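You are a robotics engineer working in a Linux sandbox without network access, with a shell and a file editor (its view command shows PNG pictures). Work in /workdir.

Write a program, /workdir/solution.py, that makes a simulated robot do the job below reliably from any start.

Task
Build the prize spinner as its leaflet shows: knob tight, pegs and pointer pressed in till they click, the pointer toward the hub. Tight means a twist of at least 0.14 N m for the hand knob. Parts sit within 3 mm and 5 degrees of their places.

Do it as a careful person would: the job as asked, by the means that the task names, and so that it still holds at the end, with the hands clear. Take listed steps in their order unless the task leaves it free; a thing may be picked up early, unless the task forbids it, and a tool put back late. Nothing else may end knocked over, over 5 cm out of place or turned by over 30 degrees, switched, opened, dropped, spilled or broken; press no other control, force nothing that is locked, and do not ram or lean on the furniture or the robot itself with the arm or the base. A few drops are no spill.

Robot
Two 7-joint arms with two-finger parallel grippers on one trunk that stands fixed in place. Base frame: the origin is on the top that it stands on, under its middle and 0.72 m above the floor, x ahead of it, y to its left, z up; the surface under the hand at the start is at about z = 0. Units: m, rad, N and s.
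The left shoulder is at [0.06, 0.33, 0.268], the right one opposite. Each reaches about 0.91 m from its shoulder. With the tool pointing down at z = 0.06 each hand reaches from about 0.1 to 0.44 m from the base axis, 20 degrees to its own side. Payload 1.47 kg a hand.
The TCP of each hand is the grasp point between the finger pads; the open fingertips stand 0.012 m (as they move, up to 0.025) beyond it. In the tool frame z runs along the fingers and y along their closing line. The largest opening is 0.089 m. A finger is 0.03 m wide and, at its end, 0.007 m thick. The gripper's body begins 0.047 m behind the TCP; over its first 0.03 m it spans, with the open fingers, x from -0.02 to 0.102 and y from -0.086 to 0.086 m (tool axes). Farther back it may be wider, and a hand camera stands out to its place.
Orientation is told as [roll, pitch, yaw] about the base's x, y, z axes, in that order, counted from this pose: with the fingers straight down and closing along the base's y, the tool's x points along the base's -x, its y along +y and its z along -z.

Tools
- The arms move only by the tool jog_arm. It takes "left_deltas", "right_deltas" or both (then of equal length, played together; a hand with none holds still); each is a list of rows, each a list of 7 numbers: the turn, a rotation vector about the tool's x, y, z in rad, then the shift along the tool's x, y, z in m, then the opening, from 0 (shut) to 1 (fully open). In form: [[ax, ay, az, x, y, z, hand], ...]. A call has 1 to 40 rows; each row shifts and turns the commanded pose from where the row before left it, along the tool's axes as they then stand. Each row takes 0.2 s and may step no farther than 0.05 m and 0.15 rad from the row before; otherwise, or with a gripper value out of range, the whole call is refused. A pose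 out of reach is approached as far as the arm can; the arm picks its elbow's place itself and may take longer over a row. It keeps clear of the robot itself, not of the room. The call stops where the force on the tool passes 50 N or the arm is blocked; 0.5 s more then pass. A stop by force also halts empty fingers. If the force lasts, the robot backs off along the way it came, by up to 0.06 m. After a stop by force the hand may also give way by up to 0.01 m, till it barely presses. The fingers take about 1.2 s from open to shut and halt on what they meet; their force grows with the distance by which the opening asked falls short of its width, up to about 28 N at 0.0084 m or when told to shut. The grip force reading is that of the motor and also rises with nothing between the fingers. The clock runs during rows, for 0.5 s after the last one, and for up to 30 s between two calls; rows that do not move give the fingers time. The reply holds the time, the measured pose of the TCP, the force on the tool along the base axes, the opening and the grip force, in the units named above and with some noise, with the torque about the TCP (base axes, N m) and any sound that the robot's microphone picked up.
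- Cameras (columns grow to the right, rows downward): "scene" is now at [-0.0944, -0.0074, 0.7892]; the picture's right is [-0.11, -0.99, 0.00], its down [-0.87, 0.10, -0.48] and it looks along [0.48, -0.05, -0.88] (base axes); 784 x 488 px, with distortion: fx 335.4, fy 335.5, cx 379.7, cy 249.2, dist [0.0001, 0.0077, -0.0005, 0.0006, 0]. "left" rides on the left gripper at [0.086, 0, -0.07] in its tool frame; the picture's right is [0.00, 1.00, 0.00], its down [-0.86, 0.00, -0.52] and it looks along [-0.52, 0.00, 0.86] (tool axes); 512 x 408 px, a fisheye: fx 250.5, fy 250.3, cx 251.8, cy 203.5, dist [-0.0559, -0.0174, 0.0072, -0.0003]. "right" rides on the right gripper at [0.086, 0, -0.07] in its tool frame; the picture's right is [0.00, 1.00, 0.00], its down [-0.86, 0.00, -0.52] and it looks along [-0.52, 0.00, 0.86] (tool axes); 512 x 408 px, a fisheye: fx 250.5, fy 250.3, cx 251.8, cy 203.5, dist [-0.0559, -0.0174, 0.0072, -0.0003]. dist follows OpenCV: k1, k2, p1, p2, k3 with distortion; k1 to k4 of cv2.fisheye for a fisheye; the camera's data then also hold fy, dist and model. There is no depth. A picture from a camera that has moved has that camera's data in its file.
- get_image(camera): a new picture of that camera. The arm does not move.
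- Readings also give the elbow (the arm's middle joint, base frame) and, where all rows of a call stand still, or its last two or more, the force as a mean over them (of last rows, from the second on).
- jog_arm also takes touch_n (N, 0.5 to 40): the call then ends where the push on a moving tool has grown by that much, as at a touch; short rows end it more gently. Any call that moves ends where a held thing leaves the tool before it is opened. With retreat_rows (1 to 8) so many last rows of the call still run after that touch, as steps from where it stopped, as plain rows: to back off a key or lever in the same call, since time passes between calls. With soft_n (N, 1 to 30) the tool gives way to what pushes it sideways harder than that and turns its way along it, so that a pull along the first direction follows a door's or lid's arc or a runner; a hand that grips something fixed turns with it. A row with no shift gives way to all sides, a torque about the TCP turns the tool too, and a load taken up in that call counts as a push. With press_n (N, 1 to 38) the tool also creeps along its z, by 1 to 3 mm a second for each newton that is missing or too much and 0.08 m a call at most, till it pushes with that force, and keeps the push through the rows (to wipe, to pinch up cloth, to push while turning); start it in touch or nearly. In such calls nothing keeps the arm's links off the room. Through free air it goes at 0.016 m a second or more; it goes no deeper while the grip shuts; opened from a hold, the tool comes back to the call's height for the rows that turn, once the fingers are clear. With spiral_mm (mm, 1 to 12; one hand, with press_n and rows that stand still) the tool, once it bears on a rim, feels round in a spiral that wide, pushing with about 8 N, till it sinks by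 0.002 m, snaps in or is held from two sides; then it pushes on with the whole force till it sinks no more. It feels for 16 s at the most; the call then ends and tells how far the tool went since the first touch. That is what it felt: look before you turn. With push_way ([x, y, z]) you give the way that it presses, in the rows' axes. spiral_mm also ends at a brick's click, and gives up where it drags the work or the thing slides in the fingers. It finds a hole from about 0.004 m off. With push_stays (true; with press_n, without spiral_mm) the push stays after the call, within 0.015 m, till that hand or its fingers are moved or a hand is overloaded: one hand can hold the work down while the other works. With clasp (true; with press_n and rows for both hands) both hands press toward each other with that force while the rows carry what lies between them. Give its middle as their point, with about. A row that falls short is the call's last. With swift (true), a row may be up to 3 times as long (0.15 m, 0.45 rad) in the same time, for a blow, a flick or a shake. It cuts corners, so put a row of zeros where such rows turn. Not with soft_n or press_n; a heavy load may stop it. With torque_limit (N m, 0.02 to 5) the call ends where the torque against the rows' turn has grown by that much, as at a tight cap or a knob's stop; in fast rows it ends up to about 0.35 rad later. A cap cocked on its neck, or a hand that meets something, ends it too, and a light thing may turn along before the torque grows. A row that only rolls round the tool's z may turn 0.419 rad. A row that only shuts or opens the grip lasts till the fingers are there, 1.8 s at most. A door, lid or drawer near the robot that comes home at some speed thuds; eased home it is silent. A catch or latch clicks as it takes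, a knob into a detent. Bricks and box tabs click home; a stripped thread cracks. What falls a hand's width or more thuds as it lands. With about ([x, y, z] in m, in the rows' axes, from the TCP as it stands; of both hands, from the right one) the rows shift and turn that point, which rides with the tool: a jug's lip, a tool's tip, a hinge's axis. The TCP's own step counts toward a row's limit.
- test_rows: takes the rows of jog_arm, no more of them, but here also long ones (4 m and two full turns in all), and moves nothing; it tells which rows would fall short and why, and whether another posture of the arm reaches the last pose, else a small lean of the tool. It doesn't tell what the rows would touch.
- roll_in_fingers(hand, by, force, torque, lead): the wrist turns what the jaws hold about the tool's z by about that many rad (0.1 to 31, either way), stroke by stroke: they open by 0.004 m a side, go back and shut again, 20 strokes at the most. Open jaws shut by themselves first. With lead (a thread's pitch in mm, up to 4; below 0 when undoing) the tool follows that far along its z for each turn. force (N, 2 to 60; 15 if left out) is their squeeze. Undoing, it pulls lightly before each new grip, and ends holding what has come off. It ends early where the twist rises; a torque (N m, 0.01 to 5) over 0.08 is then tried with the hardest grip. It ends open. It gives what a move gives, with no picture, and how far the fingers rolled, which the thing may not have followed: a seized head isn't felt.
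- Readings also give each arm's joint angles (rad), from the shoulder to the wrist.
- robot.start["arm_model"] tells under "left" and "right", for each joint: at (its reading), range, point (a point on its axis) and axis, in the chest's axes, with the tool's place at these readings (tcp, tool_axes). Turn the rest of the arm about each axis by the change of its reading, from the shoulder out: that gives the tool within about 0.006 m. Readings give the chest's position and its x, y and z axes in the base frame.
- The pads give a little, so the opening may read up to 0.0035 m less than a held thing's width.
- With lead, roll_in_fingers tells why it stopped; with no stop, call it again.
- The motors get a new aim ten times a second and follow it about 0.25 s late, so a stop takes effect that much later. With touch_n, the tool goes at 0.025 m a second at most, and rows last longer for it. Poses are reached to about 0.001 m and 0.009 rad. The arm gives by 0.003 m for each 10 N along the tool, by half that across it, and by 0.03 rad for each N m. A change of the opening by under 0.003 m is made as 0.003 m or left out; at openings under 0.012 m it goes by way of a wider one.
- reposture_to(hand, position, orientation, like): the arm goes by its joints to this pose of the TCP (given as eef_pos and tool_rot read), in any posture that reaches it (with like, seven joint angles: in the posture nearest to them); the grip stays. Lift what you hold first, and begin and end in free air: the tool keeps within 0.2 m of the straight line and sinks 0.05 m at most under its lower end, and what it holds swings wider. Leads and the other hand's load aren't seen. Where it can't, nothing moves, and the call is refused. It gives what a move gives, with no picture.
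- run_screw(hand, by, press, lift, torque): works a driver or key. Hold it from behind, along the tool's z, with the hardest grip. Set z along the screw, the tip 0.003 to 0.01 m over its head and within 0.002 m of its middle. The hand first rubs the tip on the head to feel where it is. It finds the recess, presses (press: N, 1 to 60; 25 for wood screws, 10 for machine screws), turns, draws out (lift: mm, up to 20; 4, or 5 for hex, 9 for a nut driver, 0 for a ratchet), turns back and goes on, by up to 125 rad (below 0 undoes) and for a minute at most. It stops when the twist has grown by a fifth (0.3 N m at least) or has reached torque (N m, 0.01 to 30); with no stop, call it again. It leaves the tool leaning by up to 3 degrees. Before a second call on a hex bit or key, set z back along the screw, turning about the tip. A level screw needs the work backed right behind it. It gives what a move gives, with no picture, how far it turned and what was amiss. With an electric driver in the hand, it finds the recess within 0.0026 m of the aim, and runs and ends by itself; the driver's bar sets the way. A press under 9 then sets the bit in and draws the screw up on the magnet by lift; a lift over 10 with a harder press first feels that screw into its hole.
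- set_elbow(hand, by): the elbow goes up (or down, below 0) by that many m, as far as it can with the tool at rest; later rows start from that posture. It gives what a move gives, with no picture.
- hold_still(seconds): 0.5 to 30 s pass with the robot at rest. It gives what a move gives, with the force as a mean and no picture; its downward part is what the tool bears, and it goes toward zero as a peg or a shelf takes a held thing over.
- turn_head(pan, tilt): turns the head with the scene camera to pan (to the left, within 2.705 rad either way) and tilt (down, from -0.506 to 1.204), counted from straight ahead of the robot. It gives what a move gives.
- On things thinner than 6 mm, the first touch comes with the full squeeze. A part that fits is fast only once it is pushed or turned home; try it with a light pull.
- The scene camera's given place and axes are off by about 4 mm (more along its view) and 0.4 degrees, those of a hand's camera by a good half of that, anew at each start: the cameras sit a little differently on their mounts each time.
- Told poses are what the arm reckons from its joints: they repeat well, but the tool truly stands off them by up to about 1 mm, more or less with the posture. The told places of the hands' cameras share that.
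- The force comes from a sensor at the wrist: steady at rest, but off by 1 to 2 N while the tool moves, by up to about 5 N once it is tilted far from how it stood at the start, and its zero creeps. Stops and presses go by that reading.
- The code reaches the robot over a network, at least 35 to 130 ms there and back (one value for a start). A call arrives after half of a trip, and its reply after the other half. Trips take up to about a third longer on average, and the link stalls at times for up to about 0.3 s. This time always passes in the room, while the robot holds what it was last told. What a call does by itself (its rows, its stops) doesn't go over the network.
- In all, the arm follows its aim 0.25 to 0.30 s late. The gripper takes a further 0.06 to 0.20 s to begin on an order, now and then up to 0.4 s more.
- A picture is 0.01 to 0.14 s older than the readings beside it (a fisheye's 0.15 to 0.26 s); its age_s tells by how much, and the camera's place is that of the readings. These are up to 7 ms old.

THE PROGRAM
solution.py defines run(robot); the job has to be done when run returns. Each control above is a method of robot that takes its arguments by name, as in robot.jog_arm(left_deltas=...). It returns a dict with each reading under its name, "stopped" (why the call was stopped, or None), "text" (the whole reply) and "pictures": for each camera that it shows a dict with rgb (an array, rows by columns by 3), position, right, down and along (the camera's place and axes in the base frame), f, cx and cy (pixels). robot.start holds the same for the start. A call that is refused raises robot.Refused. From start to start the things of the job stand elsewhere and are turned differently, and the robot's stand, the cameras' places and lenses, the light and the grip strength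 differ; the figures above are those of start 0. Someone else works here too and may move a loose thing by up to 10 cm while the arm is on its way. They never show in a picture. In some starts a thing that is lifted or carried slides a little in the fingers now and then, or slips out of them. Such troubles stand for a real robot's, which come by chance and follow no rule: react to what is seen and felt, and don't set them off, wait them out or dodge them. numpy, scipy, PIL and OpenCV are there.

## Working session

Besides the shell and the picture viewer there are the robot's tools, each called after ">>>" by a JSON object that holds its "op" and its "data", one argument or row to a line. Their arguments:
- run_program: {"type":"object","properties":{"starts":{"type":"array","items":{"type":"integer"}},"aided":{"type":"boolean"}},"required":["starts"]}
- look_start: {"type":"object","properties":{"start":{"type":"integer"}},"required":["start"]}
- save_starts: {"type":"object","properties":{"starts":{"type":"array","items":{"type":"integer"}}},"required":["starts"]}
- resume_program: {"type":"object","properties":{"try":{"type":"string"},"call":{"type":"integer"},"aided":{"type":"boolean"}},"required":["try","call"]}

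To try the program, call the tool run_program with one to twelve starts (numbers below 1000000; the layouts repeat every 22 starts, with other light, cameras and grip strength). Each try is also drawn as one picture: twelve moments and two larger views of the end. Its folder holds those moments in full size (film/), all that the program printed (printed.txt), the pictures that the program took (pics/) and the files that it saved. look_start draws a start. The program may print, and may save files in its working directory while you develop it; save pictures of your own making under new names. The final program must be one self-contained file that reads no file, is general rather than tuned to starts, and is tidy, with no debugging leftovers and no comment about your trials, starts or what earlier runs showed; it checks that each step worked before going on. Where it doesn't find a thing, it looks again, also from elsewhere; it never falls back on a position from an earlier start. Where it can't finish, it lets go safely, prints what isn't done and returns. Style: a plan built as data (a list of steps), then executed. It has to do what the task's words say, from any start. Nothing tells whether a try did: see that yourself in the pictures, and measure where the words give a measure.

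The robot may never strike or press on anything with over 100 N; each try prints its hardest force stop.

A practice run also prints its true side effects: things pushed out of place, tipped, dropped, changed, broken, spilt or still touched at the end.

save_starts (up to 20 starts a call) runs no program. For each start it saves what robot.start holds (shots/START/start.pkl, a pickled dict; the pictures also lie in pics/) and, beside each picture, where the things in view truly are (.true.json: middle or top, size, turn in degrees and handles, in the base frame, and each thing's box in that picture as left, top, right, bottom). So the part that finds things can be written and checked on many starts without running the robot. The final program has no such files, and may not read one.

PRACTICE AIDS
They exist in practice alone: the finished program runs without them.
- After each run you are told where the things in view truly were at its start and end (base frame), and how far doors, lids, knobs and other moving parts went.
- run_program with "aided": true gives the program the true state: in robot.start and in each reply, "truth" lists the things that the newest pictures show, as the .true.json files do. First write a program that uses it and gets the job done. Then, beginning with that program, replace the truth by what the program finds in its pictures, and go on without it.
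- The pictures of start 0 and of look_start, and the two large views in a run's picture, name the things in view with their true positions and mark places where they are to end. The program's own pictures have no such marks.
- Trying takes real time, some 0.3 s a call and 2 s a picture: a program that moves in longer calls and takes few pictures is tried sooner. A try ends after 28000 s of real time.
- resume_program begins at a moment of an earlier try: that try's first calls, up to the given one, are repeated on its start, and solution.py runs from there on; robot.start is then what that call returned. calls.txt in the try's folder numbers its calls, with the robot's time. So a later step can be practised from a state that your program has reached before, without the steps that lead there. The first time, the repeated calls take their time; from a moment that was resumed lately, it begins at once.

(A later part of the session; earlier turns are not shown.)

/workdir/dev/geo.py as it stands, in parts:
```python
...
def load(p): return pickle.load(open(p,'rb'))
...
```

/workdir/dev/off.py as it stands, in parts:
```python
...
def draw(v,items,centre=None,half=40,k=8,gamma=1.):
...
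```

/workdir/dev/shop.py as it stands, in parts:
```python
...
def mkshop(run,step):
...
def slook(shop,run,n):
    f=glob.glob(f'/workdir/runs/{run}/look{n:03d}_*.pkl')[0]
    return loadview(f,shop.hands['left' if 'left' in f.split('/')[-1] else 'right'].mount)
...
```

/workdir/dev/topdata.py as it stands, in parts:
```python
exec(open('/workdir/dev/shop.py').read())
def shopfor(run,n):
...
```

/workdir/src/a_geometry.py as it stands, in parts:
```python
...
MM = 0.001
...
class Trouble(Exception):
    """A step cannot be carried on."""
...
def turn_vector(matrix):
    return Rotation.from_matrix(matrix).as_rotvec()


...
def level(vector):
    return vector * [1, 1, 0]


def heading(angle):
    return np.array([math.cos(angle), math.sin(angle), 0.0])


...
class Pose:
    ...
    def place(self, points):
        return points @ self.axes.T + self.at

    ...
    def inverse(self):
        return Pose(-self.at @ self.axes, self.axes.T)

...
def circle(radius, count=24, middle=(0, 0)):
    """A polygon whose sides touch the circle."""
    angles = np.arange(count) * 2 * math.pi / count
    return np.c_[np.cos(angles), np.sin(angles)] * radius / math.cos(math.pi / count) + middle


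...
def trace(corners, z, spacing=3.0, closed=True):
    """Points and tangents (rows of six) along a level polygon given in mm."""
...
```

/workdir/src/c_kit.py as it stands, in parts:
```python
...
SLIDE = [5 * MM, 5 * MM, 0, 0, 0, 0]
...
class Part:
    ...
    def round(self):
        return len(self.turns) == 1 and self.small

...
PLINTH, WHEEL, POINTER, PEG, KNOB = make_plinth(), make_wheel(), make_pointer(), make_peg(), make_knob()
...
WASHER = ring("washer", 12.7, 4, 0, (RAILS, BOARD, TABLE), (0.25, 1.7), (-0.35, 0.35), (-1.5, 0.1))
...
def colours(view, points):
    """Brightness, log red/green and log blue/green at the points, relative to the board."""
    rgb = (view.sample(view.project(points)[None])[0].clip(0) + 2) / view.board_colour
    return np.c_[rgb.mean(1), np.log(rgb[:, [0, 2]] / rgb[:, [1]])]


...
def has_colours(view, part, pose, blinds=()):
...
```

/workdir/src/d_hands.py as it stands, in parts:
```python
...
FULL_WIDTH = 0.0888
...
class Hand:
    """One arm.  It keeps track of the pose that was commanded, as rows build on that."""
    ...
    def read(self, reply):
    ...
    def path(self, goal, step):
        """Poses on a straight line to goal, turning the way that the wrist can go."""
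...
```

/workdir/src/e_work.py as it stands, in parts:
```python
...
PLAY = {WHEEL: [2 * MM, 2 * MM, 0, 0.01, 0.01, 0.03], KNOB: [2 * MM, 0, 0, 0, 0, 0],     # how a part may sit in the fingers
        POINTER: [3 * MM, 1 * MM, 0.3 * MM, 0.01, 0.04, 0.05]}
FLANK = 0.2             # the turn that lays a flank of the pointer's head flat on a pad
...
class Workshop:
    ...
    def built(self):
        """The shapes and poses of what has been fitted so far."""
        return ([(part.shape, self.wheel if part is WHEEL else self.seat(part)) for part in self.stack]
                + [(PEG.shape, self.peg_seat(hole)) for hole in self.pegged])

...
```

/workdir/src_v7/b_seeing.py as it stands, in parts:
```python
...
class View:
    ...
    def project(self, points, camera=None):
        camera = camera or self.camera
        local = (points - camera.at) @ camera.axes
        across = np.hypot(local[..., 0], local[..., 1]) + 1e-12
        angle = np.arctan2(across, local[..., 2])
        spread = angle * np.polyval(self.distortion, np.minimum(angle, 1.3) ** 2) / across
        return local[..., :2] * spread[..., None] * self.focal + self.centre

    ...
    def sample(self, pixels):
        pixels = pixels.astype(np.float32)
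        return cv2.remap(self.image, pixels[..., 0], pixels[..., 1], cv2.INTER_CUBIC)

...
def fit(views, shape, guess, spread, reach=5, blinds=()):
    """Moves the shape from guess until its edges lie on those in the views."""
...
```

```bash
cd /workdir && grep -v '^$' runs/057_start27/printed.txt | grep -v "survey" | cut -c1-200
```

```text
== press in the pointer (call 0, look 0, t 861)
    found pointer [(378.5, -230.3, 14.0, 0.94)]
    found pointer [(379.4, -230.6, 14.0, 0.87)]
    found pointer [(379.4, -230.6, 14.0, 0.87)]
   grasp: 8 free 0
    found pointer [(379.2, -230.4, 14.0, 0.88)]
   foot [ 379.2632 -230.4837   13.9422]
    found pointer [(379.2, -230.4, 14.0, 0.88)]
   grasp: 8 free 0
  gripped 0.0216 [ 0.1069  0.0712 -0.3   ]
   centred by -0.11137082330953119
   follow [277.6016 -75.6717  59.4062] yaw 1.41 tilt 0.02 sup 0.96 28
  gauge 0.0073638505084655526
   hold pointer [ 0.5187 -0.7978 -0.8433] [ 0.2489 -1.4767  2.7455] sup 0.85 tenon [-0.4888 -0.2095 -0.0146] 0.61
  socket [277.7033 -76.5179  36.4062] 2.9782346997519853 1.0 28
     tap 0 [-0.3 -0.1 -1.6] -0.3
     tap 0 [-0.2  0.2 -2. ] 1.1
     tap 0 [-0.6  0.  -3.5] 0.2
     push z 31.48 F 0.3 side [0.2 0.2] f [0.1 0.6]
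     push z 29.08 F 0.1 side [0.2 0.3] f [0.2 0.1]
     push z 27.88 F 0.0 side [0.2 0. ] f [0.1 0.3]
     push z 26.98 F 0.0 side [0.1 0.1] f [0.1 0.5]
     push z 24.78 F 0.6 side [0.  0.1] f [-0.6 -0.2]
     push z 24.58 F 2.7 side [0.  0.2] f [-0.8 -0.5]
     push z 24.39 F 7.1 side [0.06 0.24] f [-2.4 -1.5]
     push z 89.90 F 0.2 side [-0.16  0.25] f [0.4 0.2]
     push z 89.00 F 2.1 side [0.39 0.56] f [0.2 0.5]
     push z 88.90 F 4.3 side [0.11 0.21] f [0.4 1. ]
     push z 88.80 F 8.1 side [0.11 0.21] f [-0.4  0.6]
     push z 88.80 F 10.5 side [0.36 0.5 ] f [-1.4  0.1]
     push z 88.70 F 13.8 side [0.31 0.31] f [-1.6  0.3]
     push z 88.60 F 15.9 side [0.41 0.31] f [-1.9  0.2]
   ~ 48 jog_arm ['heard: snap']
     push z 87.60 F 18.8 side [0.11 0.21] f [-3.3 -1.1]
== look the spinner over (call 49, look 6, t 925)
   follow [277.5381 -74.9354  59.3993] yaw 1.42 tilt 0.02 sup 0.91 122
   plinth yaw 2.87
  pointer [-0.6187  1.0854  0.    ] 0.9347826242446899 92
== clear the hand away (call 52, look 7, t 929)
The spinner is built.
```

```bash
cd /workdir && sed -i 's/POINTER: \[3 \* MM, 1 \* MM, 0.3 \* MM, 0.01, 0.04, 0.05\]/POINTER: [3 * MM, 1 * MM, 0, 0.01, 0.04, 0.05]/' src/e_work.py && cat > dev/e_slip.py <<'E'

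import random
_move = Hand.move
def _slipping_move(hand, goal, step=0.04):
    part = hand.load and hand.load.part
    if part and DROPS.get(part.name) and np.linalg.norm(level(goal.at - hand.aim.at)) > 0.05:
        DROPS[part.name] -= 1
        poses = hand.path(goal, 0.04); k = random.randint(0, len(poses) - 1)
        rows, before = [], hand.aim
        for i, pose in enumerate(poses):
            s = before.inverse() @ pose; before = pose
            rows.append([*map(float, np.r_[turn_vector(s.axes), s.at]), 0.0 if i < k - 2 else (part.width + 0.006) / FULL_WIDTH])
        hand.opening = part.width + 0.006; hand.load = None
        hand.read(hand.robot.jog_arm(**{hand.side + "_deltas": rows[:40]})); hand.aim = hand.tool
        hand.lost_at = poses[min(k + 1, len(poses) - 1)].at
        time.sleep(1.5)
        tr = hand.robot.r.get_image(camera='scene').get('truth', []); hand.robot.calls += 1
        print("DROP", part.name, k, len(poses), [(np.round(np.array(t['centre']) * 1000).astype(int).tolist(), t['tilt']) for t in tr if part.name == t['name'].split()[-1] and (part is not PEG or t['tilt'] > 5)])
        raise Trouble(f"the {part.name} slipped out of the fingers")
    return _move(hand, goal, step)
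Hand.move = _slipping_move
_run0 = _run
def _run(robot):
    random.seed(int(robot.start['right_eef_pos'][0] * 1e4) + SEED)
    _run0(robot)
SEED = 0
E
(cat dev/e_slip.py; echo "DROPS = dict(collar=1, bearing=1, washer=1, knob=1, pointer=1, peg=2)") > /tmp/x.py; sh dev/build.sh - 99 /tmp/x.py; cat dev/sum.py
```

```text
1923 solution.py
import sys,re
# compact log: sum.py run [from-regex [to-regex]] ; env K=regex keeps only those lines
import os
def fold(run):
    out=[];buf=[]
    for l in open(run+'/printed.txt'):
        if not l.strip(): continue
        l=re.sub(r'(\d\.\d\d)\d+',r'\1',l.rstrip()); l=re.sub(r'\s+',' ',l).replace('[ ','[').replace(' ]',']').replace('array','').replace('.0,',',').replace('.0]',']')
        m=re.match(r' push z (\S+) F (\S+) side \[(\S+) (\S+)\] f \[(\S+) (\S+)\]',l)
        if m: buf.append(('w' if m[3]=='0' else '')+f'{float(m[1]):.1f}/{m[2]}'); continue
        if 'heard: snap' in l: buf.append('SNAP'); continue
        if l.startswith((' slope',' slid')): buf.append('<'+l[1:]+'>'); continue
        if l.startswith(' tug'): buf.append('t'+l[5:].replace(' ','/')); continue
        m=re.match(r' tap (\d+) \[(\S+) (\S+) (\S+)\] (\S+)',l)
        if m: buf.append(f'#{m[1]}({m[2]},{m[3]}){m[4]}/{m[5]}'); continue
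        if buf:
            if out[-1].startswith(' try'): out[-1]+=' | '+' '.join(buf)
            else: out.append('   > '+' '.join(buf))
            buf=[]
        out.append(l[:230])
    return out
if __name__=='__main__':
    out=fold(sys.argv[1]); a=sys.argv[2:]
    if a:
        i=next(i for i,l in enumerate(out) if re.search(a[0],l)); out=out[i:]
        if a[1:]:
            j=next((i for i,l in enumerate(out) if i and re.search(a[1],l)),len(out)); out=out[:j]
    if os.environ.get('K'): out=[l for l in out if re.search(os.environ['K'],l)]
    if os.environ.get('D'): out=[l for l in out if not re.search(os.environ['D'],l)]
    print('\n'.join(out))
```

>>> {"op": "run_program", "data": {
  "starts": [0,1,2,3],
  "aided": true
}}

```text
start 0: the program ran to its end; ended at 2338 s after 1277 calls; force stops 0; side effects: none; picture: runs/058_start0/film.png
truly, at the start (base frame, m): spinner plinth middle [0.304, -0.084, 0.055], turned -91.0 degrees; axle collar middle [0.233, 0.322, 0.019], turned -91.0 degrees; thrust bearing middle [0.232, 0.247, 0.017], turned -91.0 degrees; thick washer middle [0.366, -0.402, 0.022], turned -91.0 degrees; painted wheel middle [0.405, 0.268, 0.026], turned -91.0 degrees; wheel peg middle [0.222, -0.228, 0.029], turned -1.0 degrees; wheel peg middle [0.222, -0.286, 0.029], turned -1.0 degrees; wheel peg middle [0.221, -0.344, 0.029], turned -1.0 degrees; wheel peg middle [0.221, -0.402, 0.029], turned -1.0 degrees; wheel peg middle [0.282, -0.228, 0.029], turned -1.0 degrees; wheel peg middle [0.282, -0.286, 0.029], turned -1.0 degrees; wheel peg middle [0.281, -0.344, 0.029], turned -1.0 degrees; wheel peg middle [0.281, -0.402, 0.029], turned -1.0 degrees; hand knob middle [0.367, -0.324, 0.023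], turned -1.0 degrees; wheel pointer middle [0.366, -0.244, 0.046], turned -91.0 degrees; spinner board middle [0.344, -0.034, 0.013], turned -91.0 degrees
truly, at the end (base frame, m): spinner plinth middle [0.305, -0.033, 0.055], turned -101.0 degrees; thick washer middle [0.28, -0.028, 0.088], turned 142.0 degrees; painted wheel middle [0.28, -0.028, 0.072], turned -93.0 degrees; wheel peg middle [0.315, 0.045, 0.076], turned 172.0 degrees; wheel peg middle [0.205, -0.055, 0.075], turned -27.0 degrees; wheel peg middle [0.208, 0.007, 0.076], turned -54.0 degrees; wheel peg middle [0.353, -0.063, 0.075], turned 141.0 degrees; wheel peg middle [0.356, -0.001, 0.075], turned 158.0 degrees; wheel peg middle [0.246, -0.101, 0.076], turned 20.0 degrees; wheel peg middle [0.307, -0.103, 0.075], turned -150.0 degrees; wheel peg middle [0.253, 0.048, 0.076], turned -85.0 degrees; hand knob middle [0.28, -0.028, 0.102], turned 65.0 degrees; wheel pointer middle [0.385, -0.049, 0.056], turned -102.0 degrees; spinner board middle [0.344, -0.035, 0.013], turned -91.0 degrees; leaflet middle [0.626, -0.291, 0.133], turned -92.0 degrees; leaflet middle [0.632, 0.17, 0.133], turned -90.0 degrees

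start 1: the program ran to its end; ended at 1192 s after 479 calls; force stops 0; side effects: none; picture: runs/058_start1/film.png
truly, at the start (base frame, m): spinner plinth middle [0.296, -0.073, 0.055], turned -91.0 degrees; axle collar middle [0.229, 0.334, 0.019], turned -91.0 degrees; thrust bearing middle [0.227, 0.259, 0.017], turned -91.0 degrees; thick washer middle [0.354, -0.392, 0.022], turned -91.0 degrees; painted wheel middle [0.401, 0.278, 0.026], turned -91.0 degrees; wheel peg middle [0.213, -0.216, 0.029], turned -1.0 degrees; wheel peg middle [0.211, -0.274, 0.029], turned -1.0 degrees; wheel peg middle [0.21, -0.332, 0.029], turned -1.0 degrees; wheel peg middle [0.209, -0.39, 0.029], turned -1.0 degrees; wheel peg middle [0.273, -0.217, 0.029], turned -1.0 degrees; wheel peg middle [0.271, -0.275, 0.029], turned -1.0 degrees; wheel peg middle [0.27, -0.333, 0.029], turned -1.0 degrees; wheel peg middle [0.269, -0.391, 0.029], turned -1.0 degrees; hand knob middle [0.356, -0.314, 0.023], turned -1.0 degrees; wheel pointer middle [0.356, -0.234, 0.046], turned -91.0 degrees; spinner board middle [0.337, -0.024, 0.013], turned -91.0 degrees
truly, at the end (base frame, m): spinner plinth middle [0.295, -0.073, 0.055], turned -91.0 degrees; thick washer middle [0.271, -0.072, 0.088], turned 86.0 degrees; painted wheel middle [0.271, -0.072, 0.072], turned -91.0 degrees; wheel peg middle [0.213, -0.216, 0.029], turned -1.0 degrees; wheel peg middle [0.211, -0.274, 0.029], turned -1.0 degrees; wheel peg middle [0.21, -0.332, 0.029], turned -1.0 degrees; wheel peg middle [0.209, -0.39, 0.029], turned -1.0 degrees; wheel peg middle [0.273, -0.217, 0.029], turned -1.0 degrees; wheel peg middle [0.271, -0.275, 0.029], turned -1.0 degrees; wheel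 peg middle [0.27, -0.333, 0.029], turned -1.0 degrees; wheel peg middle [0.269, -0.391, 0.029], turned -1.0 degrees; hand knob middle [0.309, -0.253, 0.023], turned 115.0 degrees; wheel pointer middle [0.356, -0.234, 0.046], turned -91.0 degrees; spinner board middle [0.337, -0.024, 0.013], turned -91.0 degrees; leaflet middle [0.632, 0.17, 0.133], turned -90.0 degrees; leaflet middle [0.626, -0.294, 0.133], turned -90.0 degrees

start 2: the program ran to its end; ended at 1858 s after 905 calls; force stops 0; side effects: none; picture: runs/058_start2/film.png
truly, at the start (base frame, m): spinner plinth middle [0.323, -0.092, 0.055], turned -90.0 degrees; axle collar middle [0.249, 0.313, 0.019], turned -90.0 degrees; thrust bearing middle [0.249, 0.238, 0.017], turned -90.0 degrees; thick washer middle [0.388, -0.41, 0.022], turned -90.0 degrees; painted wheel middle [0.422, 0.261, 0.026], turned -90.0 degrees; wheel peg middle [0.243, -0.237, 0.029], turned 0.0 degrees; wheel peg middle [0.243, -0.295, 0.029], turned 0.0 degrees; wheel peg middle [0.243, -0.353, 0.029], turned 0.0 degrees; wheel peg middle [0.243, -0.411, 0.029], turned 0.0 degrees; wheel peg middle [0.303, -0.237, 0.029], turned 0.0 degrees; wheel peg middle [0.303, -0.295, 0.029], turned 0.0 degrees; wheel peg middle [0.303, -0.353, 0.029], turned 0.0 degrees; wheel peg middle [0.303, -0.411, 0.029], turned 0.0 degrees; hand knob middle [0.388, -0.332, 0.023], turned 0.0 degrees; wheel pointer middle [0.387, -0.252, 0.046], turned -90.0 degrees; spinner board middle [0.364, -0.042, 0.013], turned -90.0 degrees
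truly, at the end (base frame, m): spinner plinth middle [0.323, -0.092, 0.055], turned -90.0 degrees; axle collar middle [0.299, -0.092, 0.043], turned -96.0 degrees; thrust bearing middle [0.233, 0.219, 0.023], turned -41.0 degrees; thick washer middle [0.388, -0.41, 0.022], turned -90.0 degrees; painted wheel middle [0.424, 0.261, 0.026], turned -90.0 degrees; wheel peg middle [0.243, -0.237, 0.029], turned 0.0 degrees; wheel peg middle [0.243, -0.295, 0.029], turned 0.0 degrees; wheel peg middle [0.243, -0.353, 0.029], turned 0.0 degrees; wheel peg middle [0.243, -0.411, 0.029], turned 0.0 degrees; wheel peg middle [0.303, -0.237, 0.029], turned 0.0 degrees; wheel peg middle [0.303, -0.295, 0.029], turned 0.0 degrees; wheel peg middle [0.303, -0.353, 0.029], turned 0.0 degrees; wheel peg middle [0.303, -0.411, 0.029], turned 0.0 degrees; hand knob middle [0.388, -0.332, 0.023], turned 0.0 degrees; wheel pointer middle [0.387, -0.252, 0.046], turned -90.0 degrees; spinner board middle [0.364, -0.042, 0.013], turned -90.0 degrees

start 3: the program ran to its end; ended at 4460 s after 1986 calls; force stops 0; side effects: none; picture: runs/058_start3/film.png
truly, at the start (base frame, m): spinner plinth middle [0.299, -0.072, 0.055], turned -91.0 degrees; axle collar middle [0.229, 0.334, 0.019], turned -91.0 degrees; thrust bearing middle [0.228, 0.259, 0.017], turned -91.0 degrees; thick washer middle [0.359, -0.391, 0.022], turned -91.0 degrees; painted wheel middle [0.402, 0.28, 0.026], turned -91.0 degrees; wheel peg middle [0.217, -0.216, 0.029], turned -1.0 degrees; wheel peg middle [0.216, -0.274, 0.029], turned -1.0 degrees; wheel peg middle [0.215, -0.332, 0.029], turned -1.0 degrees; wheel peg middle [0.214, -0.39, 0.029], turned -1.0 degrees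; wheel peg middle [0.277, -0.217, 0.029], turned -1.0 degrees; wheel peg middle [0.276, -0.275, 0.029], turned -1.0 degrees; wheel peg middle [0.275, -0.333, 0.029], turned -1.0 degrees; wheel peg middle [0.274, -0.391, 0.029], turned -1.0 degrees; hand knob middle [0.36, -0.313, 0.023], turned -1.0 degrees; wheel pointer middle [0.36, -0.233, 0.046], turned -91.0 degrees; spinner board middle [0.339, -0.023, 0.013], turned -91.0 degrees
truly, at the end (base frame, m): spinner plinth middle [0.302, -0.023, 0.055], turned -101.0 degrees; painted wheel middle [0.277, -0.018, 0.072], turned 168.0 degrees; wheel peg middle [0.323, 0.049, 0.075], turned 163.0 degrees; wheel peg middle [0.211, 0.028, 0.076], turned -81.0 degrees; wheel peg middle [0.357, -0.003, 0.075], turned 150.0 degrees; wheel peg middle [0.344, -0.063, 0.076], turned 106.0 degrees; wheel peg middle [0.199, -0.032, 0.075], turned -84.0 degrees; wheel peg middle [0.297, -0.182, 0.027], turned -14.0 degrees; wheel peg middle [0.333, -0.248, 0.018], turned -24.0 degrees; wheel peg middle [0.263, 0.062, 0.075], turned -95.0 degrees; hand knob middle [0.277, -0.018, 0.102], turned -105.0 degrees; wheel pointer middle [0.413, -0.352, 0.044], turned -87.0 degrees; spinner board middle [0.34, -0.026, 0.013], turned -91.0 degrees; leaflet middle [0.632, 0.22, 0.133], turned -90.0 degrees; leaflet middle [0.632, -0.22, 0.133], turned -90.0 degrees
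```

```bash
cd /workdir; for s in 0 1 2 3; do echo "## $s"; K='^[a-zA-Z]|lay out|slide|^== (put|screw|press in the)' D='^== turn' python3 dev/sum.py runs/058_start$s | cut -c1-150 | uniq -c | sed 's/^ *1 //' | head -50; done
```

```text
## 0
== put the collar on the axle (call 12, look 6, t 16)
DROP collar 8 11 [([256, 26, 19], 0)]
put the collar on the axle: the collar slipped out of the fingers
== put the bearing on the axle (call 73, look 17, t 104)
DROP bearing 5 9 [([255, 98, 17], 0)]
put the bearing on the axle: the bearing slipped out of the fingers
== put the wheel on the axle (call 120, look 28, t 173)
== put the washer on the axle (call 161, look 38, t 228)
DROP washer 6 9 [([319, -229, 14], 0)]
put the washer on the axle: the washer slipped out of the fingers
      2 put the washer on the axle: no washer could be found and picked up
== screw the knob tight (call 440, look 122, t 793)
DROP knob 6 12 [([353, -204, 23], 180)]
screw the knob tight: the knob slipped out of the fingers
 lay out: lean -0.55 tilt 3.14 False
 lay out: lean -0.55 tilt 1.55 True
 lay out: lean 1.05 tilt 1.57 False
 lay out: lean -0.53 tilt 0.00 True
screw the knob tight: the knob slipped out of the fingers
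DROP peg 8 12 [([344, -216, 18], 90)]
press in peg 1: the peg slipped out of the fingers
 lay out: lean 1.05 tilt 1.58 False
 lay out: lean -0.53 tilt 0.00 True
DROP peg 10 11 []
press in peg 1: the peg slipped out of the fingers
== press in the pointer (call 1126, look 243, t 1946)
DROP pointer 1 4 [([371, -188, 37], 54)]
press in the pointer: the pointer slipped out of the fingers
press in the pointer: the toppled pointer slipped out of the fingers
   > <slide None [0.23 58.20 -0.09] [0. -5.3 0.4] 0.03>
 lay out: lean 0.96 tilt 0.00 False
The spinner is built.
## 1
== put the collar on the axle (call 12, look 6, t 16)
DROP collar 4 21 [([275, 237, 19], 0)]
put the collar on the axle: the collar slipped out of the fingers
== put the bearing on the axle (call 81, look 24, t 125)
DROP bearing 0 9 [([233, 232, 17], 0)]
put the bearing on the axle: the bearing slipped out of the fingers
== put the wheel on the axle (call 124, look 35, t 190)
== put the washer on the axle (call 161, look 45, t 245)
DROP washer 3 9 [([344, -360, 14], 0)]
put the washer on the axle: the washer slipped out of the fingers
== screw the knob tight (call 213, look 58, t 324)
DROP knob 3 12 [([309, -253, 23], 180)]
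screw the knob tight: the knob slipped out of the fingers
      7 screw the knob tight: no knob could be found and picked up
Not done: screw the knob tight; press in peg 1; turn the wheel on after peg 1; press in peg 2; turn the wheel on after peg 2; press in peg 3; turn the
## 2
== put the collar on the axle (call 12, look 6, t 16)
DROP collar 3 11 [([259, 263, 19], 0)]
put the collar on the axle: the collar slipped out of the fingers
== put the bearing on the axle (call 55, look 17, t 81)
put the bearing on the axle: the bearing slipped out of the fingers
      7 put the bearing on the axle: no bearing could be found and picked up
Not done: put the bearing on the axle; put the wheel on the axle; set up the right camera; put the washer on the axle; screw the knob tight; press in 
## 3
== put the collar on the axle (call 12, look 6, t 16)
DROP collar 1 11 [([233, 316, 19], 0)]
put the collar on the axle: the collar slipped out of the fingers
== put the bearing on the axle (call 55, look 17, t 84)
DROP bearing 0 9 [([231, 240, 17], 0)]
put the bearing on the axle: the bearing slipped out of the fingers
== put the wheel on the axle (call 98, look 28, t 147)
== put the washer on the axle (call 141, look 38, t 208)
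DROP washer 4 9 [([332, -290, 14], 0)]
put the washer on the axle: the washer slipped out of the fingers
== screw the knob tight (call 188, look 49, t 278)
DROP knob 5 12 [([234, -184, 23], 3)]
screw the knob tight: the knob slipped out of the fingers
DROP peg 6 11 [([333, -245, 18], 90)]
press in peg 1: the peg slipped out of the fingers
DROP peg 4 6 [([297, -179, 27], 180), ([333, -245, 18], 90)]
press in peg 1: the peg slipped out of the fingers
   > <slide None [1.91 57.71 0.40] [-1.1 -6.6 2.3] 0.03>
      2 press in peg 7: no peg could be found and picked up
 lay out: lean -0.55 tilt 1.57 False
      6 press in peg 7: no peg could be found and picked up
Not done: press in peg 7; turn the wheel on after peg 7; press in peg 8; turn the wheel on after peg 8; check the pegs; press in the pointer; look the
```

```bash
cd /workdir && D='survey|follow|plinth yaw' python3 dev/sum.py runs/058_start0 'DROP washer' 'could be found' | cut -c1-170 | head -60
```

```text
DROP washer 6 9 [([319, -229, 14], 0)]
put the washer on the axle: the washer slipped out of the fingers
 T look 42 [281, -54, 210] []
 T look 43 [297, -92, 200] []
 found washer [(318.8, -228.1, 20, 0.92)]
 found toppled washer [(321.6, -231.9, 4.5, 1, 14)]
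 T look 44 [309, -200, 180] []
 found washer [(319.5, -228.9, 12, 0.94)]
 found peg [(282.1, -286.8, 14, 1.0), (282.7, -228.6, 14, 1.0)]
 found pointer [(372.5, -244.5, 14, 0.93)]
 grasp: 7 free 0
 T look 45 [319, -229, 61] [('washer', 319, -229, 14, 0), ('peg', 283, -229, 29, 0)]
 found washer [(319.6, -229.1, 12, 0.84)]
 foot [319.46 -228.87 11.69]
 found washer [(319.6, -229.1, 12, 0.84)]
 grasp: 7 free 0
 T look 46 [357, -357, 200] []
 found washer [(318.6, -234.9, 20, 0.92)]
 found toppled washer [(319.9, -228.8, 10.5, 0.94, 2), (369.5, -278, 39.8, 0.58, 64)]
 T look 47 [311, -207, 180] []
 found washer [(319.8, -228.7, 12, 0.96)]
 found peg [(282.3, -286.7, 14, 1.0), (282.9, -228.6, 14, 1.0)]
 found pointer [(372.5, -244.6, 14, 0.92)]
 grasp: 7 free 1
 T look 48 [319, -229, 61] [('washer', 319, -229, 14, 0), ('peg', 283, -229, 29, 0)]
 found toppled washer [(319.5, -226, 5.2, 1, 23)]
 found peg [(282.3, -286.7, 14, 1.0), (282.9, -228.6, 14, 1.0)]
 found pointer [(372.5, -244.6, 14, 0.92)]
 grasp: 0 free 1
 grasp: 0 free 1
 T look 49 [366, -247, 179] []
 T look 50 [345, -174, 200] []
 found washer [(320.2, -229.4, 12, 0.96)]
 found toppled washer [(320.5, -228.8, 5.1, 1, 5), (246.2, -58.1, 76.2, 0.78, 64)]
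 T look 51 [311, -201, 180] []
 found washer [(320.8, -231.2, 20, 0.88)]
 found peg [(282.1, -286.5, 14, 1.0), (282.7, -228.3, 14, 1.0)]
 found pointer [(372.6, -244.3, 14, 0.91)]
 grasp: 9 free 1
 T look 52 [321, -231, 70] [('washer', 319, -229, 14, 0)]
 found toppled washer [(318.8, -226.1, 5.5, 0.98, 24)]
 found peg [(282.1, -286.5, 14, 1.0), (282.7, -228.3, 14, 1.0)]
 found pointer [(372.6, -244.3, 14, 0.91)]
 grasp: 0 free 1
 grasp: 0 free 1
 T look 53 [270, -37, 180] []
 T look 54 [335, -1, 200] []
 T look 55 [270, -120, 200] []
 found washer [(320.7, -226.3, 20, 0.9)]
 found toppled washer [(318.6, -232.5, 9.3, 1, 26), (375, -211.5, 47.8, 0.67, 67)]
 T look 56 [312, -198, 180] []
 found washer [(319.7, -228.7, 12, 0.96)]
 found peg [(282.3, -286.6, 14, 1.0), (282.8, -228.5, 14, 1.0)]
 found pointer [(372.6, -244.3, 14, 0.92)]
 grasp: 7 free 1
 T look 57 [320, -229, 61] [('washer', 319, -229, 14, 0), ('peg', 283, -229, 29, 0)]
 found toppled washer [(318.7, -226.7, 3.2, 1, 11)]
 found peg [(282.3, -286.6, 14, 1.0), (282.8, -228.5, 14, 1.0)]
 found pointer [(372.6, -244.3, 14, 0.92)]
 grasp: 0 free 1
```

```bash
cd /workdir && D='survey|follow|plinth yaw' python3 dev/sum.py runs/058_start1 'DROP knob' 'could be found' | cut -c1-170 | head -40;  D='survey|follow|plinth yaw' python3 dev/sum.py runs/058_start2 'bearing slipped' 'could be found' | cut -c1-170 | head -40
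```

```text
DROP knob 3 12 [([309, -253, 23], 180)]
screw the knob tight: the knob slipped out of the fingers
 T look 62 [272, -42, 210] []
 T look 63 [338, -186, 200] []
 found toppled knob [(309.7, -252.8, 36.8, 0.97, 180)]
 T look 64 [304, -224, 179] []
 found toppled knob [(310.4, -253.7, 36.8, 0.94, 179)]
 found peg [(272, -274.5, 14, 1.0), (273.1, -216.3, 14, 1.0)]
 found pointer [(362.9, -233.2, 14, 0.98)]
 grasp: 0 free 0
 grasp: 0 free 0
 T look 65 [358, -357, 200] []
 found toppled knob [(309.4, -253.8, 33.3, 0.9, 176)]
 T look 66 [303, -224, 180] []
 found toppled knob [(310.1, -253.4, 36.9, 0.91, 179)]
 found peg [(271.8, -274.3, 14, 1.0), (272.9, -216, 14, 1.0)]
 found pointer [(362.8, -232.9, 14, 0.98)]
 grasp: 0 free 0
 grasp: 0 free 0
 T look 67 [345, -174, 200] []
 found toppled knob [(309.6, -252.7, 37.5, 0.99, 180), (538.6, -187.3, -4.4, 0.62, 48)]
 T look 68 [303, -224, 179] []
 found toppled knob [(309.8, -253.7, 36.4, 0.93, 179)]
 found peg [(271.6, -274.6, 14, 1.0), (272.7, -216.4, 14, 1.0)]
 found pointer [(362.4, -233.3, 14, 0.97)]
 grasp: 0 free 0
 grasp: 0 free 0
 T look 69 [400, -157, 181] []
 T look 70 [334, -0, 200] []
 T look 71 [293, -203, 199] []
 found toppled knob [(311.1, -251.8, 37.4, 0.92, 179)]
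 T look 72 [304, -223, 180] []
 found toppled knob [(310.1, -253.8, 36.7, 0.91, 179)]
 found peg [(272, -274.8, 14, 1.0), (273, -216.6, 14, 1.0)]
 found pointer [(362.7, -233.5, 14, 0.95)]
 grasp: 0 free 0
 grasp: 0 free 0
 T look 73 [312, -347, 200] []
 found toppled knob [(310, -253.2, 33.6, 0.89, 176)]
 T look 74 [302, -222, 180] []
put the bearing on the axle: the bearing slipped out of the fingers
 T look 21 [327, -103, 209] []
 T look 22 [277, 250, 199] []
 found toppled bearing [(374.1, 218.7, 20, 0.84, 63), (462.8, 297.2, 6.8, 0.81, 64), (79.6, 379.1, 15.9, 0.55, 89)]
 T look 23 [389, 243, 180] []
 found toppled bearing [(382.9, 213.6, 25.4, 0.69, 87)]
 grasp: 3 free 0
 T look 24 [379, 217, 83] []
 found toppled bearing [(368.2, 219, -0.7, 0.78, 57)]
 measured [378.22 213.63 25.61] tilt 58 way 135 sup 0.56
 grasp: 3 free 0
 gripped 0.0 [0.37 0.16 -4.11]
 T look 25 [400, 324, 180] []
 found bearing [(444, 281.9, 22, 0.53)]
 grasp: 27 free 1
 T look 26 [444, 282, 76] [('wheel', 422, 261, 26, 0)]
 found toppled bearing [(475.5, 306.3, 10.8, 0.72, 93)]
 grasp: 1 free 1
 T look 27 [465, 316, 67] []
 measured [472.06 309.34 11.05] tilt 93 way 135 sup 0.19
 T look 28 [270, 396, 180] []
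 T look 29 [352, 390, 200] []
 found toppled bearing [(484.2, 304.2, -8.5, 0.76, 59), (466.4, 286.5, -8.8, 0.75, 59), (386.7, 211.8, -2.9, 0.68, 59), (494.6, 293.1, 45.3, 0.6, 49)]
 T look 30 [401, 331, 181] []
 T look 31 [400, 313, 180] []
 found toppled bearing [(475.7, 307, 9.6, 0.68, 91)]
 grasp: 0 free 1
 T look 32 [400, 237, 180] []
 found toppled bearing [(383.2, 214.1, 23.6, 0.81, 84)]
 grasp: 3 free 1
 T look 33 [373, 224, 80] []
 found toppled bearing [(371, 216.2, 3.5, 0.74, 61), (393.3, 239.2, 2.8, 0.6, 61)]
 measured [379.51 211.93 29.39] tilt 61 way 136 sup 0.52
 grasp: 3 free 1
 gripped 0.0 [0.21 0.07 -7.19]
 T look 34 [360, 205, 200] []
 found toppled bearing [(374.8, 210.7, 36.2, 0.86, 102), (469.6, 295.5, 3.1, 0.63, 100), (394.6, 224.3, 15.6, 0.57, 101)]
 T look 35 [384, 242, 180] []
 found toppled bearing [(382.4, 212, 32.1, 0.6, 87)]
 found pointer [(393.4, 177.6, 14, 0.62), (416.4, 177.2, 12, 0.6)]
```

```bash
cd /workdir && cat dev/off.py | head -60; python3 - <<'E'
import pickle,numpy as np,cv2,glob
ims=[]
for n in (22,29,34):
    p=pickle.load(open(glob.glob(f'runs/058_start2/look{n:03d}_*.pkl')[0],'rb'))
    ims.append(p[0]['rgb'][:340])
    print([ (t['centre'],t['tilt'],t['yaw']) for t in p[2] if 'bearing' in t['name']])
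cv2.imwrite('v/a.png',np.hstack(ims)[:,:,::-1])
E
```

```text
import sys,glob,pickle,re
sys.path.insert(0,'/workdir/dev')
for f in sorted(glob.glob('/workdir/src/[a-c]*.py')): exec(open(f).read())
from geo import save
np.set_printoptions(precision=2,suppress=True,linewidth=220)
def loadview(path,mount=np.zeros(6)):
    p,r,tr=pickle.load(open(path,'rb')); side='left' if 'left' in path.split('/')[-1] else 'right'
    tool=Pose(np.array(r[side+'_eef_pos']),Rotation.from_euler('xyz',r[side+'_tool_rot']).as_matrix()@TOOL_DOWN)
    v=View(p,tool,mount); v.blinds.append((finger_shape(r[side+'_width']),tool)); v.truth=tr; v.side=side; v.reply=r; return v
def look(run,n,mount=np.zeros(6)): return loadview(glob.glob(f'/workdir/runs/{run}/look{n:03d}_*.pkl')[0],mount)
def oldview(path,side,width,mount=np.zeros(6)):
    p,r=pickle.load(open(path,'rb'))
    A=np.array([[0,1,0],[-.857,0,-.515],[-.515,0,.857]]).T
    u,_,vt=np.linalg.svd(np.array([p['right'],p['down'],p['along']]).T); R=(u@vt)@A.T
    tool=Pose(np.array(p['position'])-R@[.086,0,-.07],R)
    v=View(p,tool,mount); v.blinds.append((finger_shape(width),tool)); v.truth=r.get('truth'); return v
def draw(v,items,centre=None,half=40,k=8,gamma=1.):
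    im=(255*(np.clip(v.image,0,255)/255)**gamma).astype(np.uint8)
    if centre is None: c=np.array([256,204]); x0,y0=0,0; crop=im
    else:
        c=v.project(centre[None])[0].round().astype(int); x0,y0=c-half
        crop=cv2.copyMakeBorder(im,200,200,200,200,cv2.BORDER_CONSTANT)[y0+200:y0+200+2*half,x0+200:x0+200+2*half]
    crop=cv2.resize(crop,None,fx=k,fy=k,interpolation=cv2.INTER_CUBIC)
    for shape,pose,*bl in items:
        m=v.match(shape,pose,1.5,*bl)
        for p,q,w in zip(v.project(pose.place(m.points)),m.pixels,m.weights):
            a=tuple(int(t) for t in (p-[x0,y0]+.5)*k); b=tuple(int(t) for t in (q-[x0,y0]+.5)*k)
            cv2.circle(crop,a,1,(0,255,0) if w>.3 else (255,0,255),-1)
            if w>.3 and k>3: cv2.line(crop,a,b,(0,255,255),1)
    return crop
[([0.233, 0.219, 0.023], 90, -41.0)]
[([0.233, 0.219, 0.023], 90, -41.0)]
[([0.233, 0.219, 0.023], 90, -41.0)]
```

View /workdir/v/a.png

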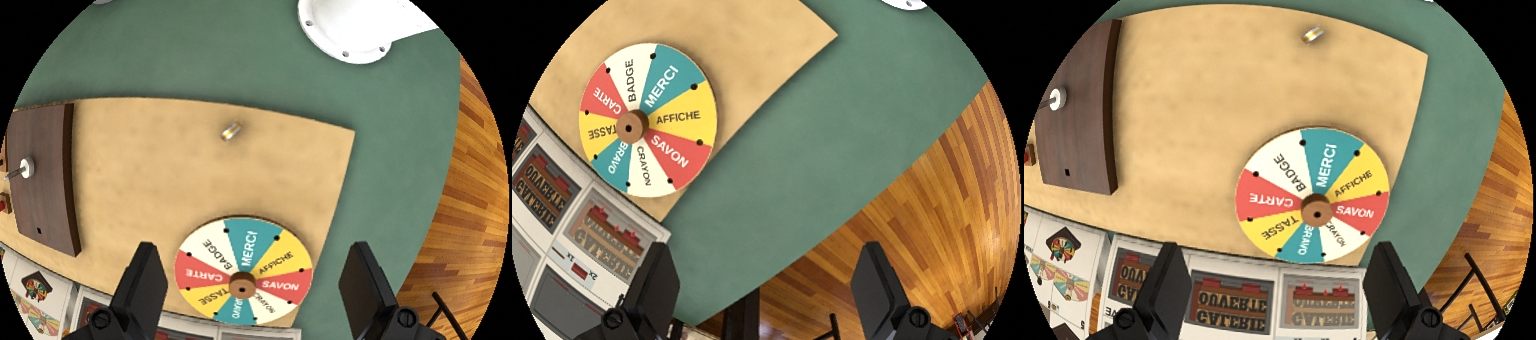

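```bash
cd /workdir && cat > /tmp/p1.py <<'E'
exec(open('/workdir/dev/shop.py').read())
run='058_start1'; shop=mkshop(run,7); st=eval(open(f'/workdir/runs/{run}/state07.txt').read())
B=Pose(np.array(st['board'][0]),np.array(st['board'][1])); print(B.at,np.degrees(B.yaw))
ims=[]
for n,z in ((65,0.010),(73,0.010)):
    v=slook(shop,run,n)
    xs=np.arange(-170,110,.5); ys=np.arange(-410,-110,.5)
    g=np.dstack([*np.meshgrid(xs,ys),np.full((len(ys),len(xs)),z/MM)])*MM
    im=np.clip(v.sample(v.project(B.place(g))),0,255).astype(np.uint8).copy()
    for x in range(-150,110,50):
        cv2.line(im,(int((x+170)*2),0),(int((x+170)*2),599),(255,255,255),1); cv2.putText(im,str(x),(int((x+170)*2)+2,12),0,.4,(255,255,0))
    for y in range(-400,-110,50):
        cv2.line(im,(0,int((y+410)*2)),(559,int((y+410)*2)),(255,255,255),1); cv2.putText(im,str(y),(0,int((y+410)*2)+12),0,.4,(255,255,0))
    ims.append(im)
cv2.imwrite('/workdir/v/a.png',np.hstack(ims)[:,:,::-1])
E
python3 /tmp/p1.py
```

```text
[ 0.34 -0.02  0.01] -1.3691641523721294
```

View /workdir/v/a.png

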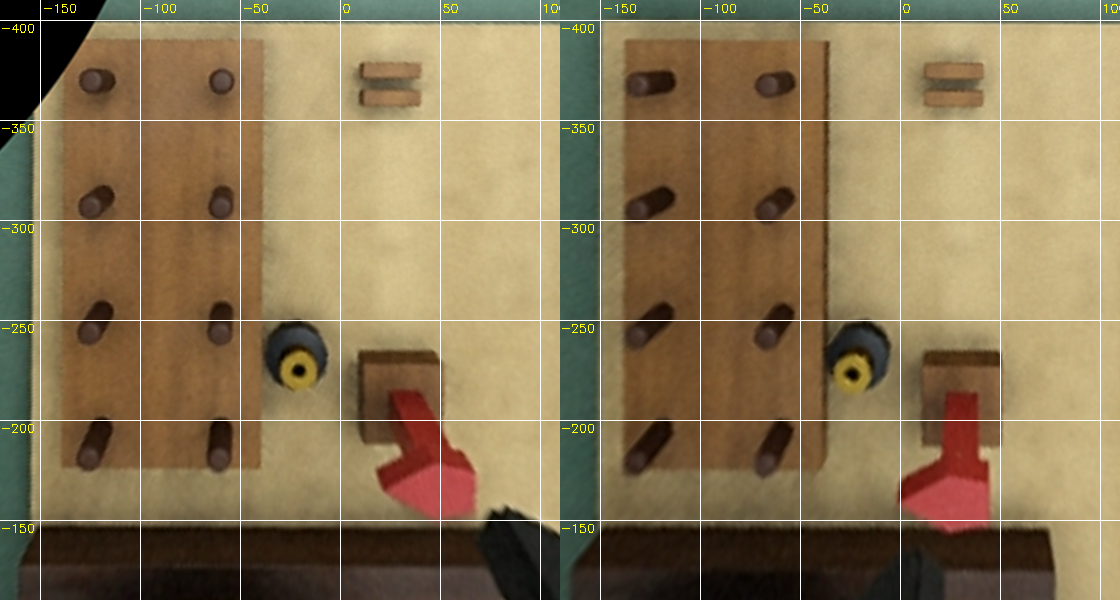

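```bash
cd /workdir && D='survey|follow|plinth yaw|found peg|found pointer' python3 dev/sum.py runs/058_start3 'DROP peg' ' try 0' | cut -c1-150 | head -42; echo ...; D='survey|follow|plinth yaw' python3 dev/sum.py runs/058_start3 | grep -B14 -A3 'lay out' | cut -c1-170
```

```text
DROP peg 6 11 [([333, -245, 18], 90)]
press in peg 1: the peg slipped out of the fingers
 T look 64 [276, -42, 210] []
 T look 65 [310, -168, 200] []
 found toppled peg [(341.4, -222.6, 20.7, 0.68, 92), (377.4, -220.1, 27.7, 0.68, 107), (335, -228.8, 4.9, 0.61, 91), (287.7, -290.6, -10.7, 0.59, 89),
 T look 66 [334, -208, 180] []
 grasp: 3 free 0
 T look 67 [349, -238, 86] [('pointer', 360, -233, 46, 0)]
 foot [354.83 -241.86 10.46]
 grasp: 0 free 0
 grasp: 0 free 0
 found toppled peg [(325.9, -257.2, 12.2, 0.85, 85), (340.4, -224.1, 27.3, 0.6, 100), (338.7, -249.4, 25.8, 0.5, 91)]
 grasp: 4 free 0
 T look 68 [330, -249, 65] [('peg', 333, -245, 18, 90), ('pointer', 360, -233, 46, 0)]
 found toppled peg [(324.3, -260.8, 12.3, 0.83, 87), (340.4, -226.9, 12.7, 0.71, 89)]
 measured [331.79 -245.59 17.69] tilt 84 way 65 sup 0.75
 grasp: 4 free 0
 T look 69 [356, -190, 180] []
 grasp: 6 free 1
 T look 70 [337, -241, 85] [('pointer', 360, -233, 46, 0)]
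 found toppled peg [(340.3, -223.3, 25.4, 0.66, 95)]
 grasp: 2 free 1
 T look 71 [352, -238, 76] [('peg', 333, -245, 18, 90), ('pointer', 360, -233, 46, 0)]
 measured [340.60 -236.92 25.17] tilt 94 way -89 sup 0.47
 T look 72 [323, -213, 180] []
 found toppled peg [(326.3, -256.7, 9.7, 0.84, 87), (342.1, -224.1, 20.8, 0.57, 89)]
 grasp: 4 free 1
 T look 73 [332, -248, 61] [('peg', 333, -245, 18, 90), ('pointer', 360, -233, 46, 0)]
 found toppled peg [(344, -222.1, 13.7, 0.81, 87), (327.7, -255.6, 15.3, 0.81, 94)]
 measured [333.48 -247.34 28.19] tilt 93 way 66 sup 0.52
 grasp: 4 free 1
 gripped 0.0 [0.31 -0.67 -1.39]
 T look 74 [356, -357, 199] []
 found toppled peg [(205.8, -256.2, 14.6, 0.96, 55), (274, -246.2, -3.9, 0.92, 55), (328.4, -252.6, 9.8, 0.76, 98), (198, -323.5, 41.7, 0.56, 77)]
 T look 75 [269, -228, 180] []
 found toppled peg [(260, -271.6, 9.1, 0.58, 93)]
 grasp: 7 free 2
 T look 76 [287, -266, 59] [('peg', 275, -274, 29, 2)]
 measured [273.40 -268.68 8.22] tilt 93 way 9 sup 0.46
 grasp: 24 free 2
 T look 77 [277, -271, 86] [('peg', 275, -274, 29, 0)]
 foot [275.43 -274.65 14.00]
...
 found peg [(299.5, -179.9, 14, 0.9)]
 found toppled peg [(311.3, -273.6, -32.7, 0.69, 104), (367.3, -124.4, 30.8, 0.64, 90), (384.4, -37.4, 37.4, 0.52, 96), (406.2, -123.7, 46.4, 0.5, 88)]
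 T look 265 [313, -232, 180] []
 found toppled peg [(342.6, -224.5, 23.2, 0.66, 105), (318.5, -241.6, 7.1, 0.55, 93)]
 found pointer [(366.7, -233.6, 14, 0.82)]
 grasp: 2 free 21
 T look 266 [353, -239, 72] [('peg', 333, -245, 18, 90), ('pointer', 360, -233, 46, 0)]
 found toppled peg [(325.9, -229.4, 8.8, 0.67, 91), (313.4, -266.7, 0.4, 0.52, 85)]
 measured [340.95 -240.85 29.29] tilt 96 way -92 sup 0.55
 grasp: 2 free 21
 gripped 0.01 [0.40 5.18 -2.59]
 T look 267 [352, -237, 51] [('peg', 333, -248, 18, 90), ('pointer', 360, -238, 46, 1)]
 centred by -9.71
   > t0.8/-1.1 t2.1/-1.7 t2.9/-1.4 t4.6/-1.8
 lay out: lean -0.55 tilt 1.57 False
 put back [-0.11 -0.14 9.68] stopped in row 5 (right hand): the force on the tool changed by as much as was asked; the commanded pose now lies on the row's line, as far a
 T look 268 [398, -329, 180] []
 T look 269 [399, -344, 200] []
```

```bash
cd /workdir && cat dev/topdata.py; cat dev/x12.py; cat > /tmp/p1.py <<'E'
exec(open('/workdir/dev/shop.py').read())
ims=[]
run='058_start0'; shop=mkshop(run,6)
for n in (45,48,52):
    v=slook(shop,run,n); P=Pose(np.array([.3196,-.229,.012]))
    s=fit([v],WASHER.shape,P,SLIDE,5,shop.built()); print(s.support,s.count,has_colours(v,WASHER,s.pose), colours(v,s.pose.place(WASHER.swatches[0][0])).mean(0), colours(v, s.pose.place(trace(circle(1.5, 4), 4)[:, :3])).T)
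    ims.append(draw(v,[],P.at,50,3))
run='058_start2'; shop=mkshop(run,3)
for n in (22,34):
    v=slook(shop,run,n); ims.append(draw(v,[],np.array([.233,.219,.023]),25,6))
    ax=heading(np.radians(49)); print(colours(v,np.array([.233,.219,.0236])+np.outer(np.arange(-7,8,1),ax)*MM).T)
cv2.imwrite('/workdir/v/a.png',np.hstack(ims)[:,:,::-1])
E
python3 /tmp/p1.py
```

```text
exec(open('/workdir/dev/shop.py').read())
def shopfor(run,n):
    if glob.glob(f'/workdir/runs/{run}/state40.txt'): return mkshop(run,40)
    if run.startswith('051'): return mkshop(run,0)
    calls=[int(l.split()[0]) for l in open(f'/workdir/runs/{run}/calls.txt') if 'get_image' in l]
    step=max(k for k in range(28) if glob.glob(f'/workdir/runs/{run}/state{k:02d}.txt') and eval(open(f'/workdir/runs/{run}/state{k:02d}.txt').read())['call']<calls[n])
    return mkshop(run,step)
PARTS={p.name:p for p in (COLLAR,BEARING,WASHER,KNOB,POINTER,PEG)}
def toppled_in(v,name):
    ring=name in('collar','bearing','washer')
    return [t for t in v.truth if t['name'].endswith(name) and 12<t['tilt']<(168 if ring else 999)]
def cases():
    out=[]
    for run in [f'051_start{k}' for k in range(8)]+['040_start0']:
        for f in sorted(glob.glob(f'/workdir/runs/{run}/look*.pkl')):
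            n=int(f.split('/')[-1][4:7]); v=loadview(f)
            if v.reply[v.side+'_eef_pos'][2]<.17: continue
            for name in PARTS:
                if any(v.shows(np.array([t['centre']]))[0] and np.linalg.norm(level(v.camera.at-t['centre']))<.2 for t in toppled_in(v,name)): out.append((run,n,name))
    return out
exec(open('/workdir/dev/x11.py').read().split("if __name__")[0])
R=pickle.load(open('/tmp/R.pkl','rb'))
J=[]
for a in R:
    for b in R:
        if a[0]==b[0] and a[2]==b[2] and b[1]==a[1]+1 and look(a[0],a[1]).side==look(b[0],b[1]).side and (a[2]!='peg' or a[1] in (28,32,34,36,91)):
            for o in a[4]:
                for q in b[4]:
                    if o[1]==q[1]: J.append((a[0],a[1],a[2],o[1],o[2],o[3],q[3]))
            for o in a[5][:2]:
                J.append((a[0],a[1],a[2],None,None,o[2],None))
def two(j):
    run,n,name,c,tilt,p,q=j; shop=shopfor(run,n); part=TOPPLED[PARTS[name]]; V=[slook(shop,run,n),slook(shop,run,n+1)]; t=time.time()
    if q is None:
        f,_=quiet(shop.loose,V[1],part,p.place(part.middle),.025)
        if not f: return f'{name} false: gone'
        q=f[0]
    r,txt=quiet(measure_toppled,V,part,[p,q],shop.built()); sup=txt.split()[-1]
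    if c is None: return f'{name} false: {sup} '+str((np.round(p.at/MM),np.round(r.at/MM)) if r else '')
    return f'{name} {run[-1]}_{n} sup {sup}'+(f' d {np.round((r.place(part.middle)-c)/MM).astype(int)} t {np.degrees(r.tilt):.0f}/{tilt}' if r else '')+' %.0fs'%(time.time()-t)
from multiprocessing import Pool
with Pool(2) as p: out=sorted(p.map(two,J,1))
from collections import Counter
print(' | '.join(k+(f' x{v}' if v>1 else '') for k,v in Counter(out).items()))
0.8399999737739563 50 True [ 0.35  0.15 -0.93] [[ 0.37  0.32  0.4   0.35]
 [ 0.03  0.11  0.03  0.03]
 [-0.04 -0.22 -0.04 -0.04]]
0.301883727312088 49 False [ 0.43  0.82 -0.11] [[0.49 0.48 0.48 0.48]
 [1.11 1.1  1.11 1.11]
 [0.29 0.26 0.24 0.27]]
0.38859766721725464 50 False [ 0.42  0.78 -0.19] [[0.47 0.47 0.45 0.48]
 [1.16 1.14 1.13 1.11]
 [0.25 0.22 0.26 0.23]]
[[ 0.71  0.66  0.65  0.81  1.04  1.04  0.84  0.73  0.78  0.97  1.1   1.08  0.81  0.64  0.67]
 [ 0.02  0.01 -0.04 -0.1  -0.14 -0.1  -0.02  0.04  0.02 -0.06 -0.12 -0.13 -0.09 -0.03  0.  ]
 [ 0.02  0.02  0.11  0.24  0.28  0.17 -0.14 -0.44 -0.32  0.05  0.23  0.28  0.21  0.06  0.02]]
[[ 0.7   0.61  0.87  1.25  1.38  1.23  1.02  1.01  1.15  1.33  1.43  1.07  0.59  0.53  0.58]
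 [ 0.01  0.01 -0.09 -0.16 -0.18 -0.14 -0.09 -0.08 -0.1  -0.17 -0.18 -0.14 -0.06  0.    0.01]
 [-0.    0.02  0.22  0.31  0.26  0.05 -0.28 -0.32 -0.03  0.22  0.33  0.29  0.14  0.01 -0.02]]
```

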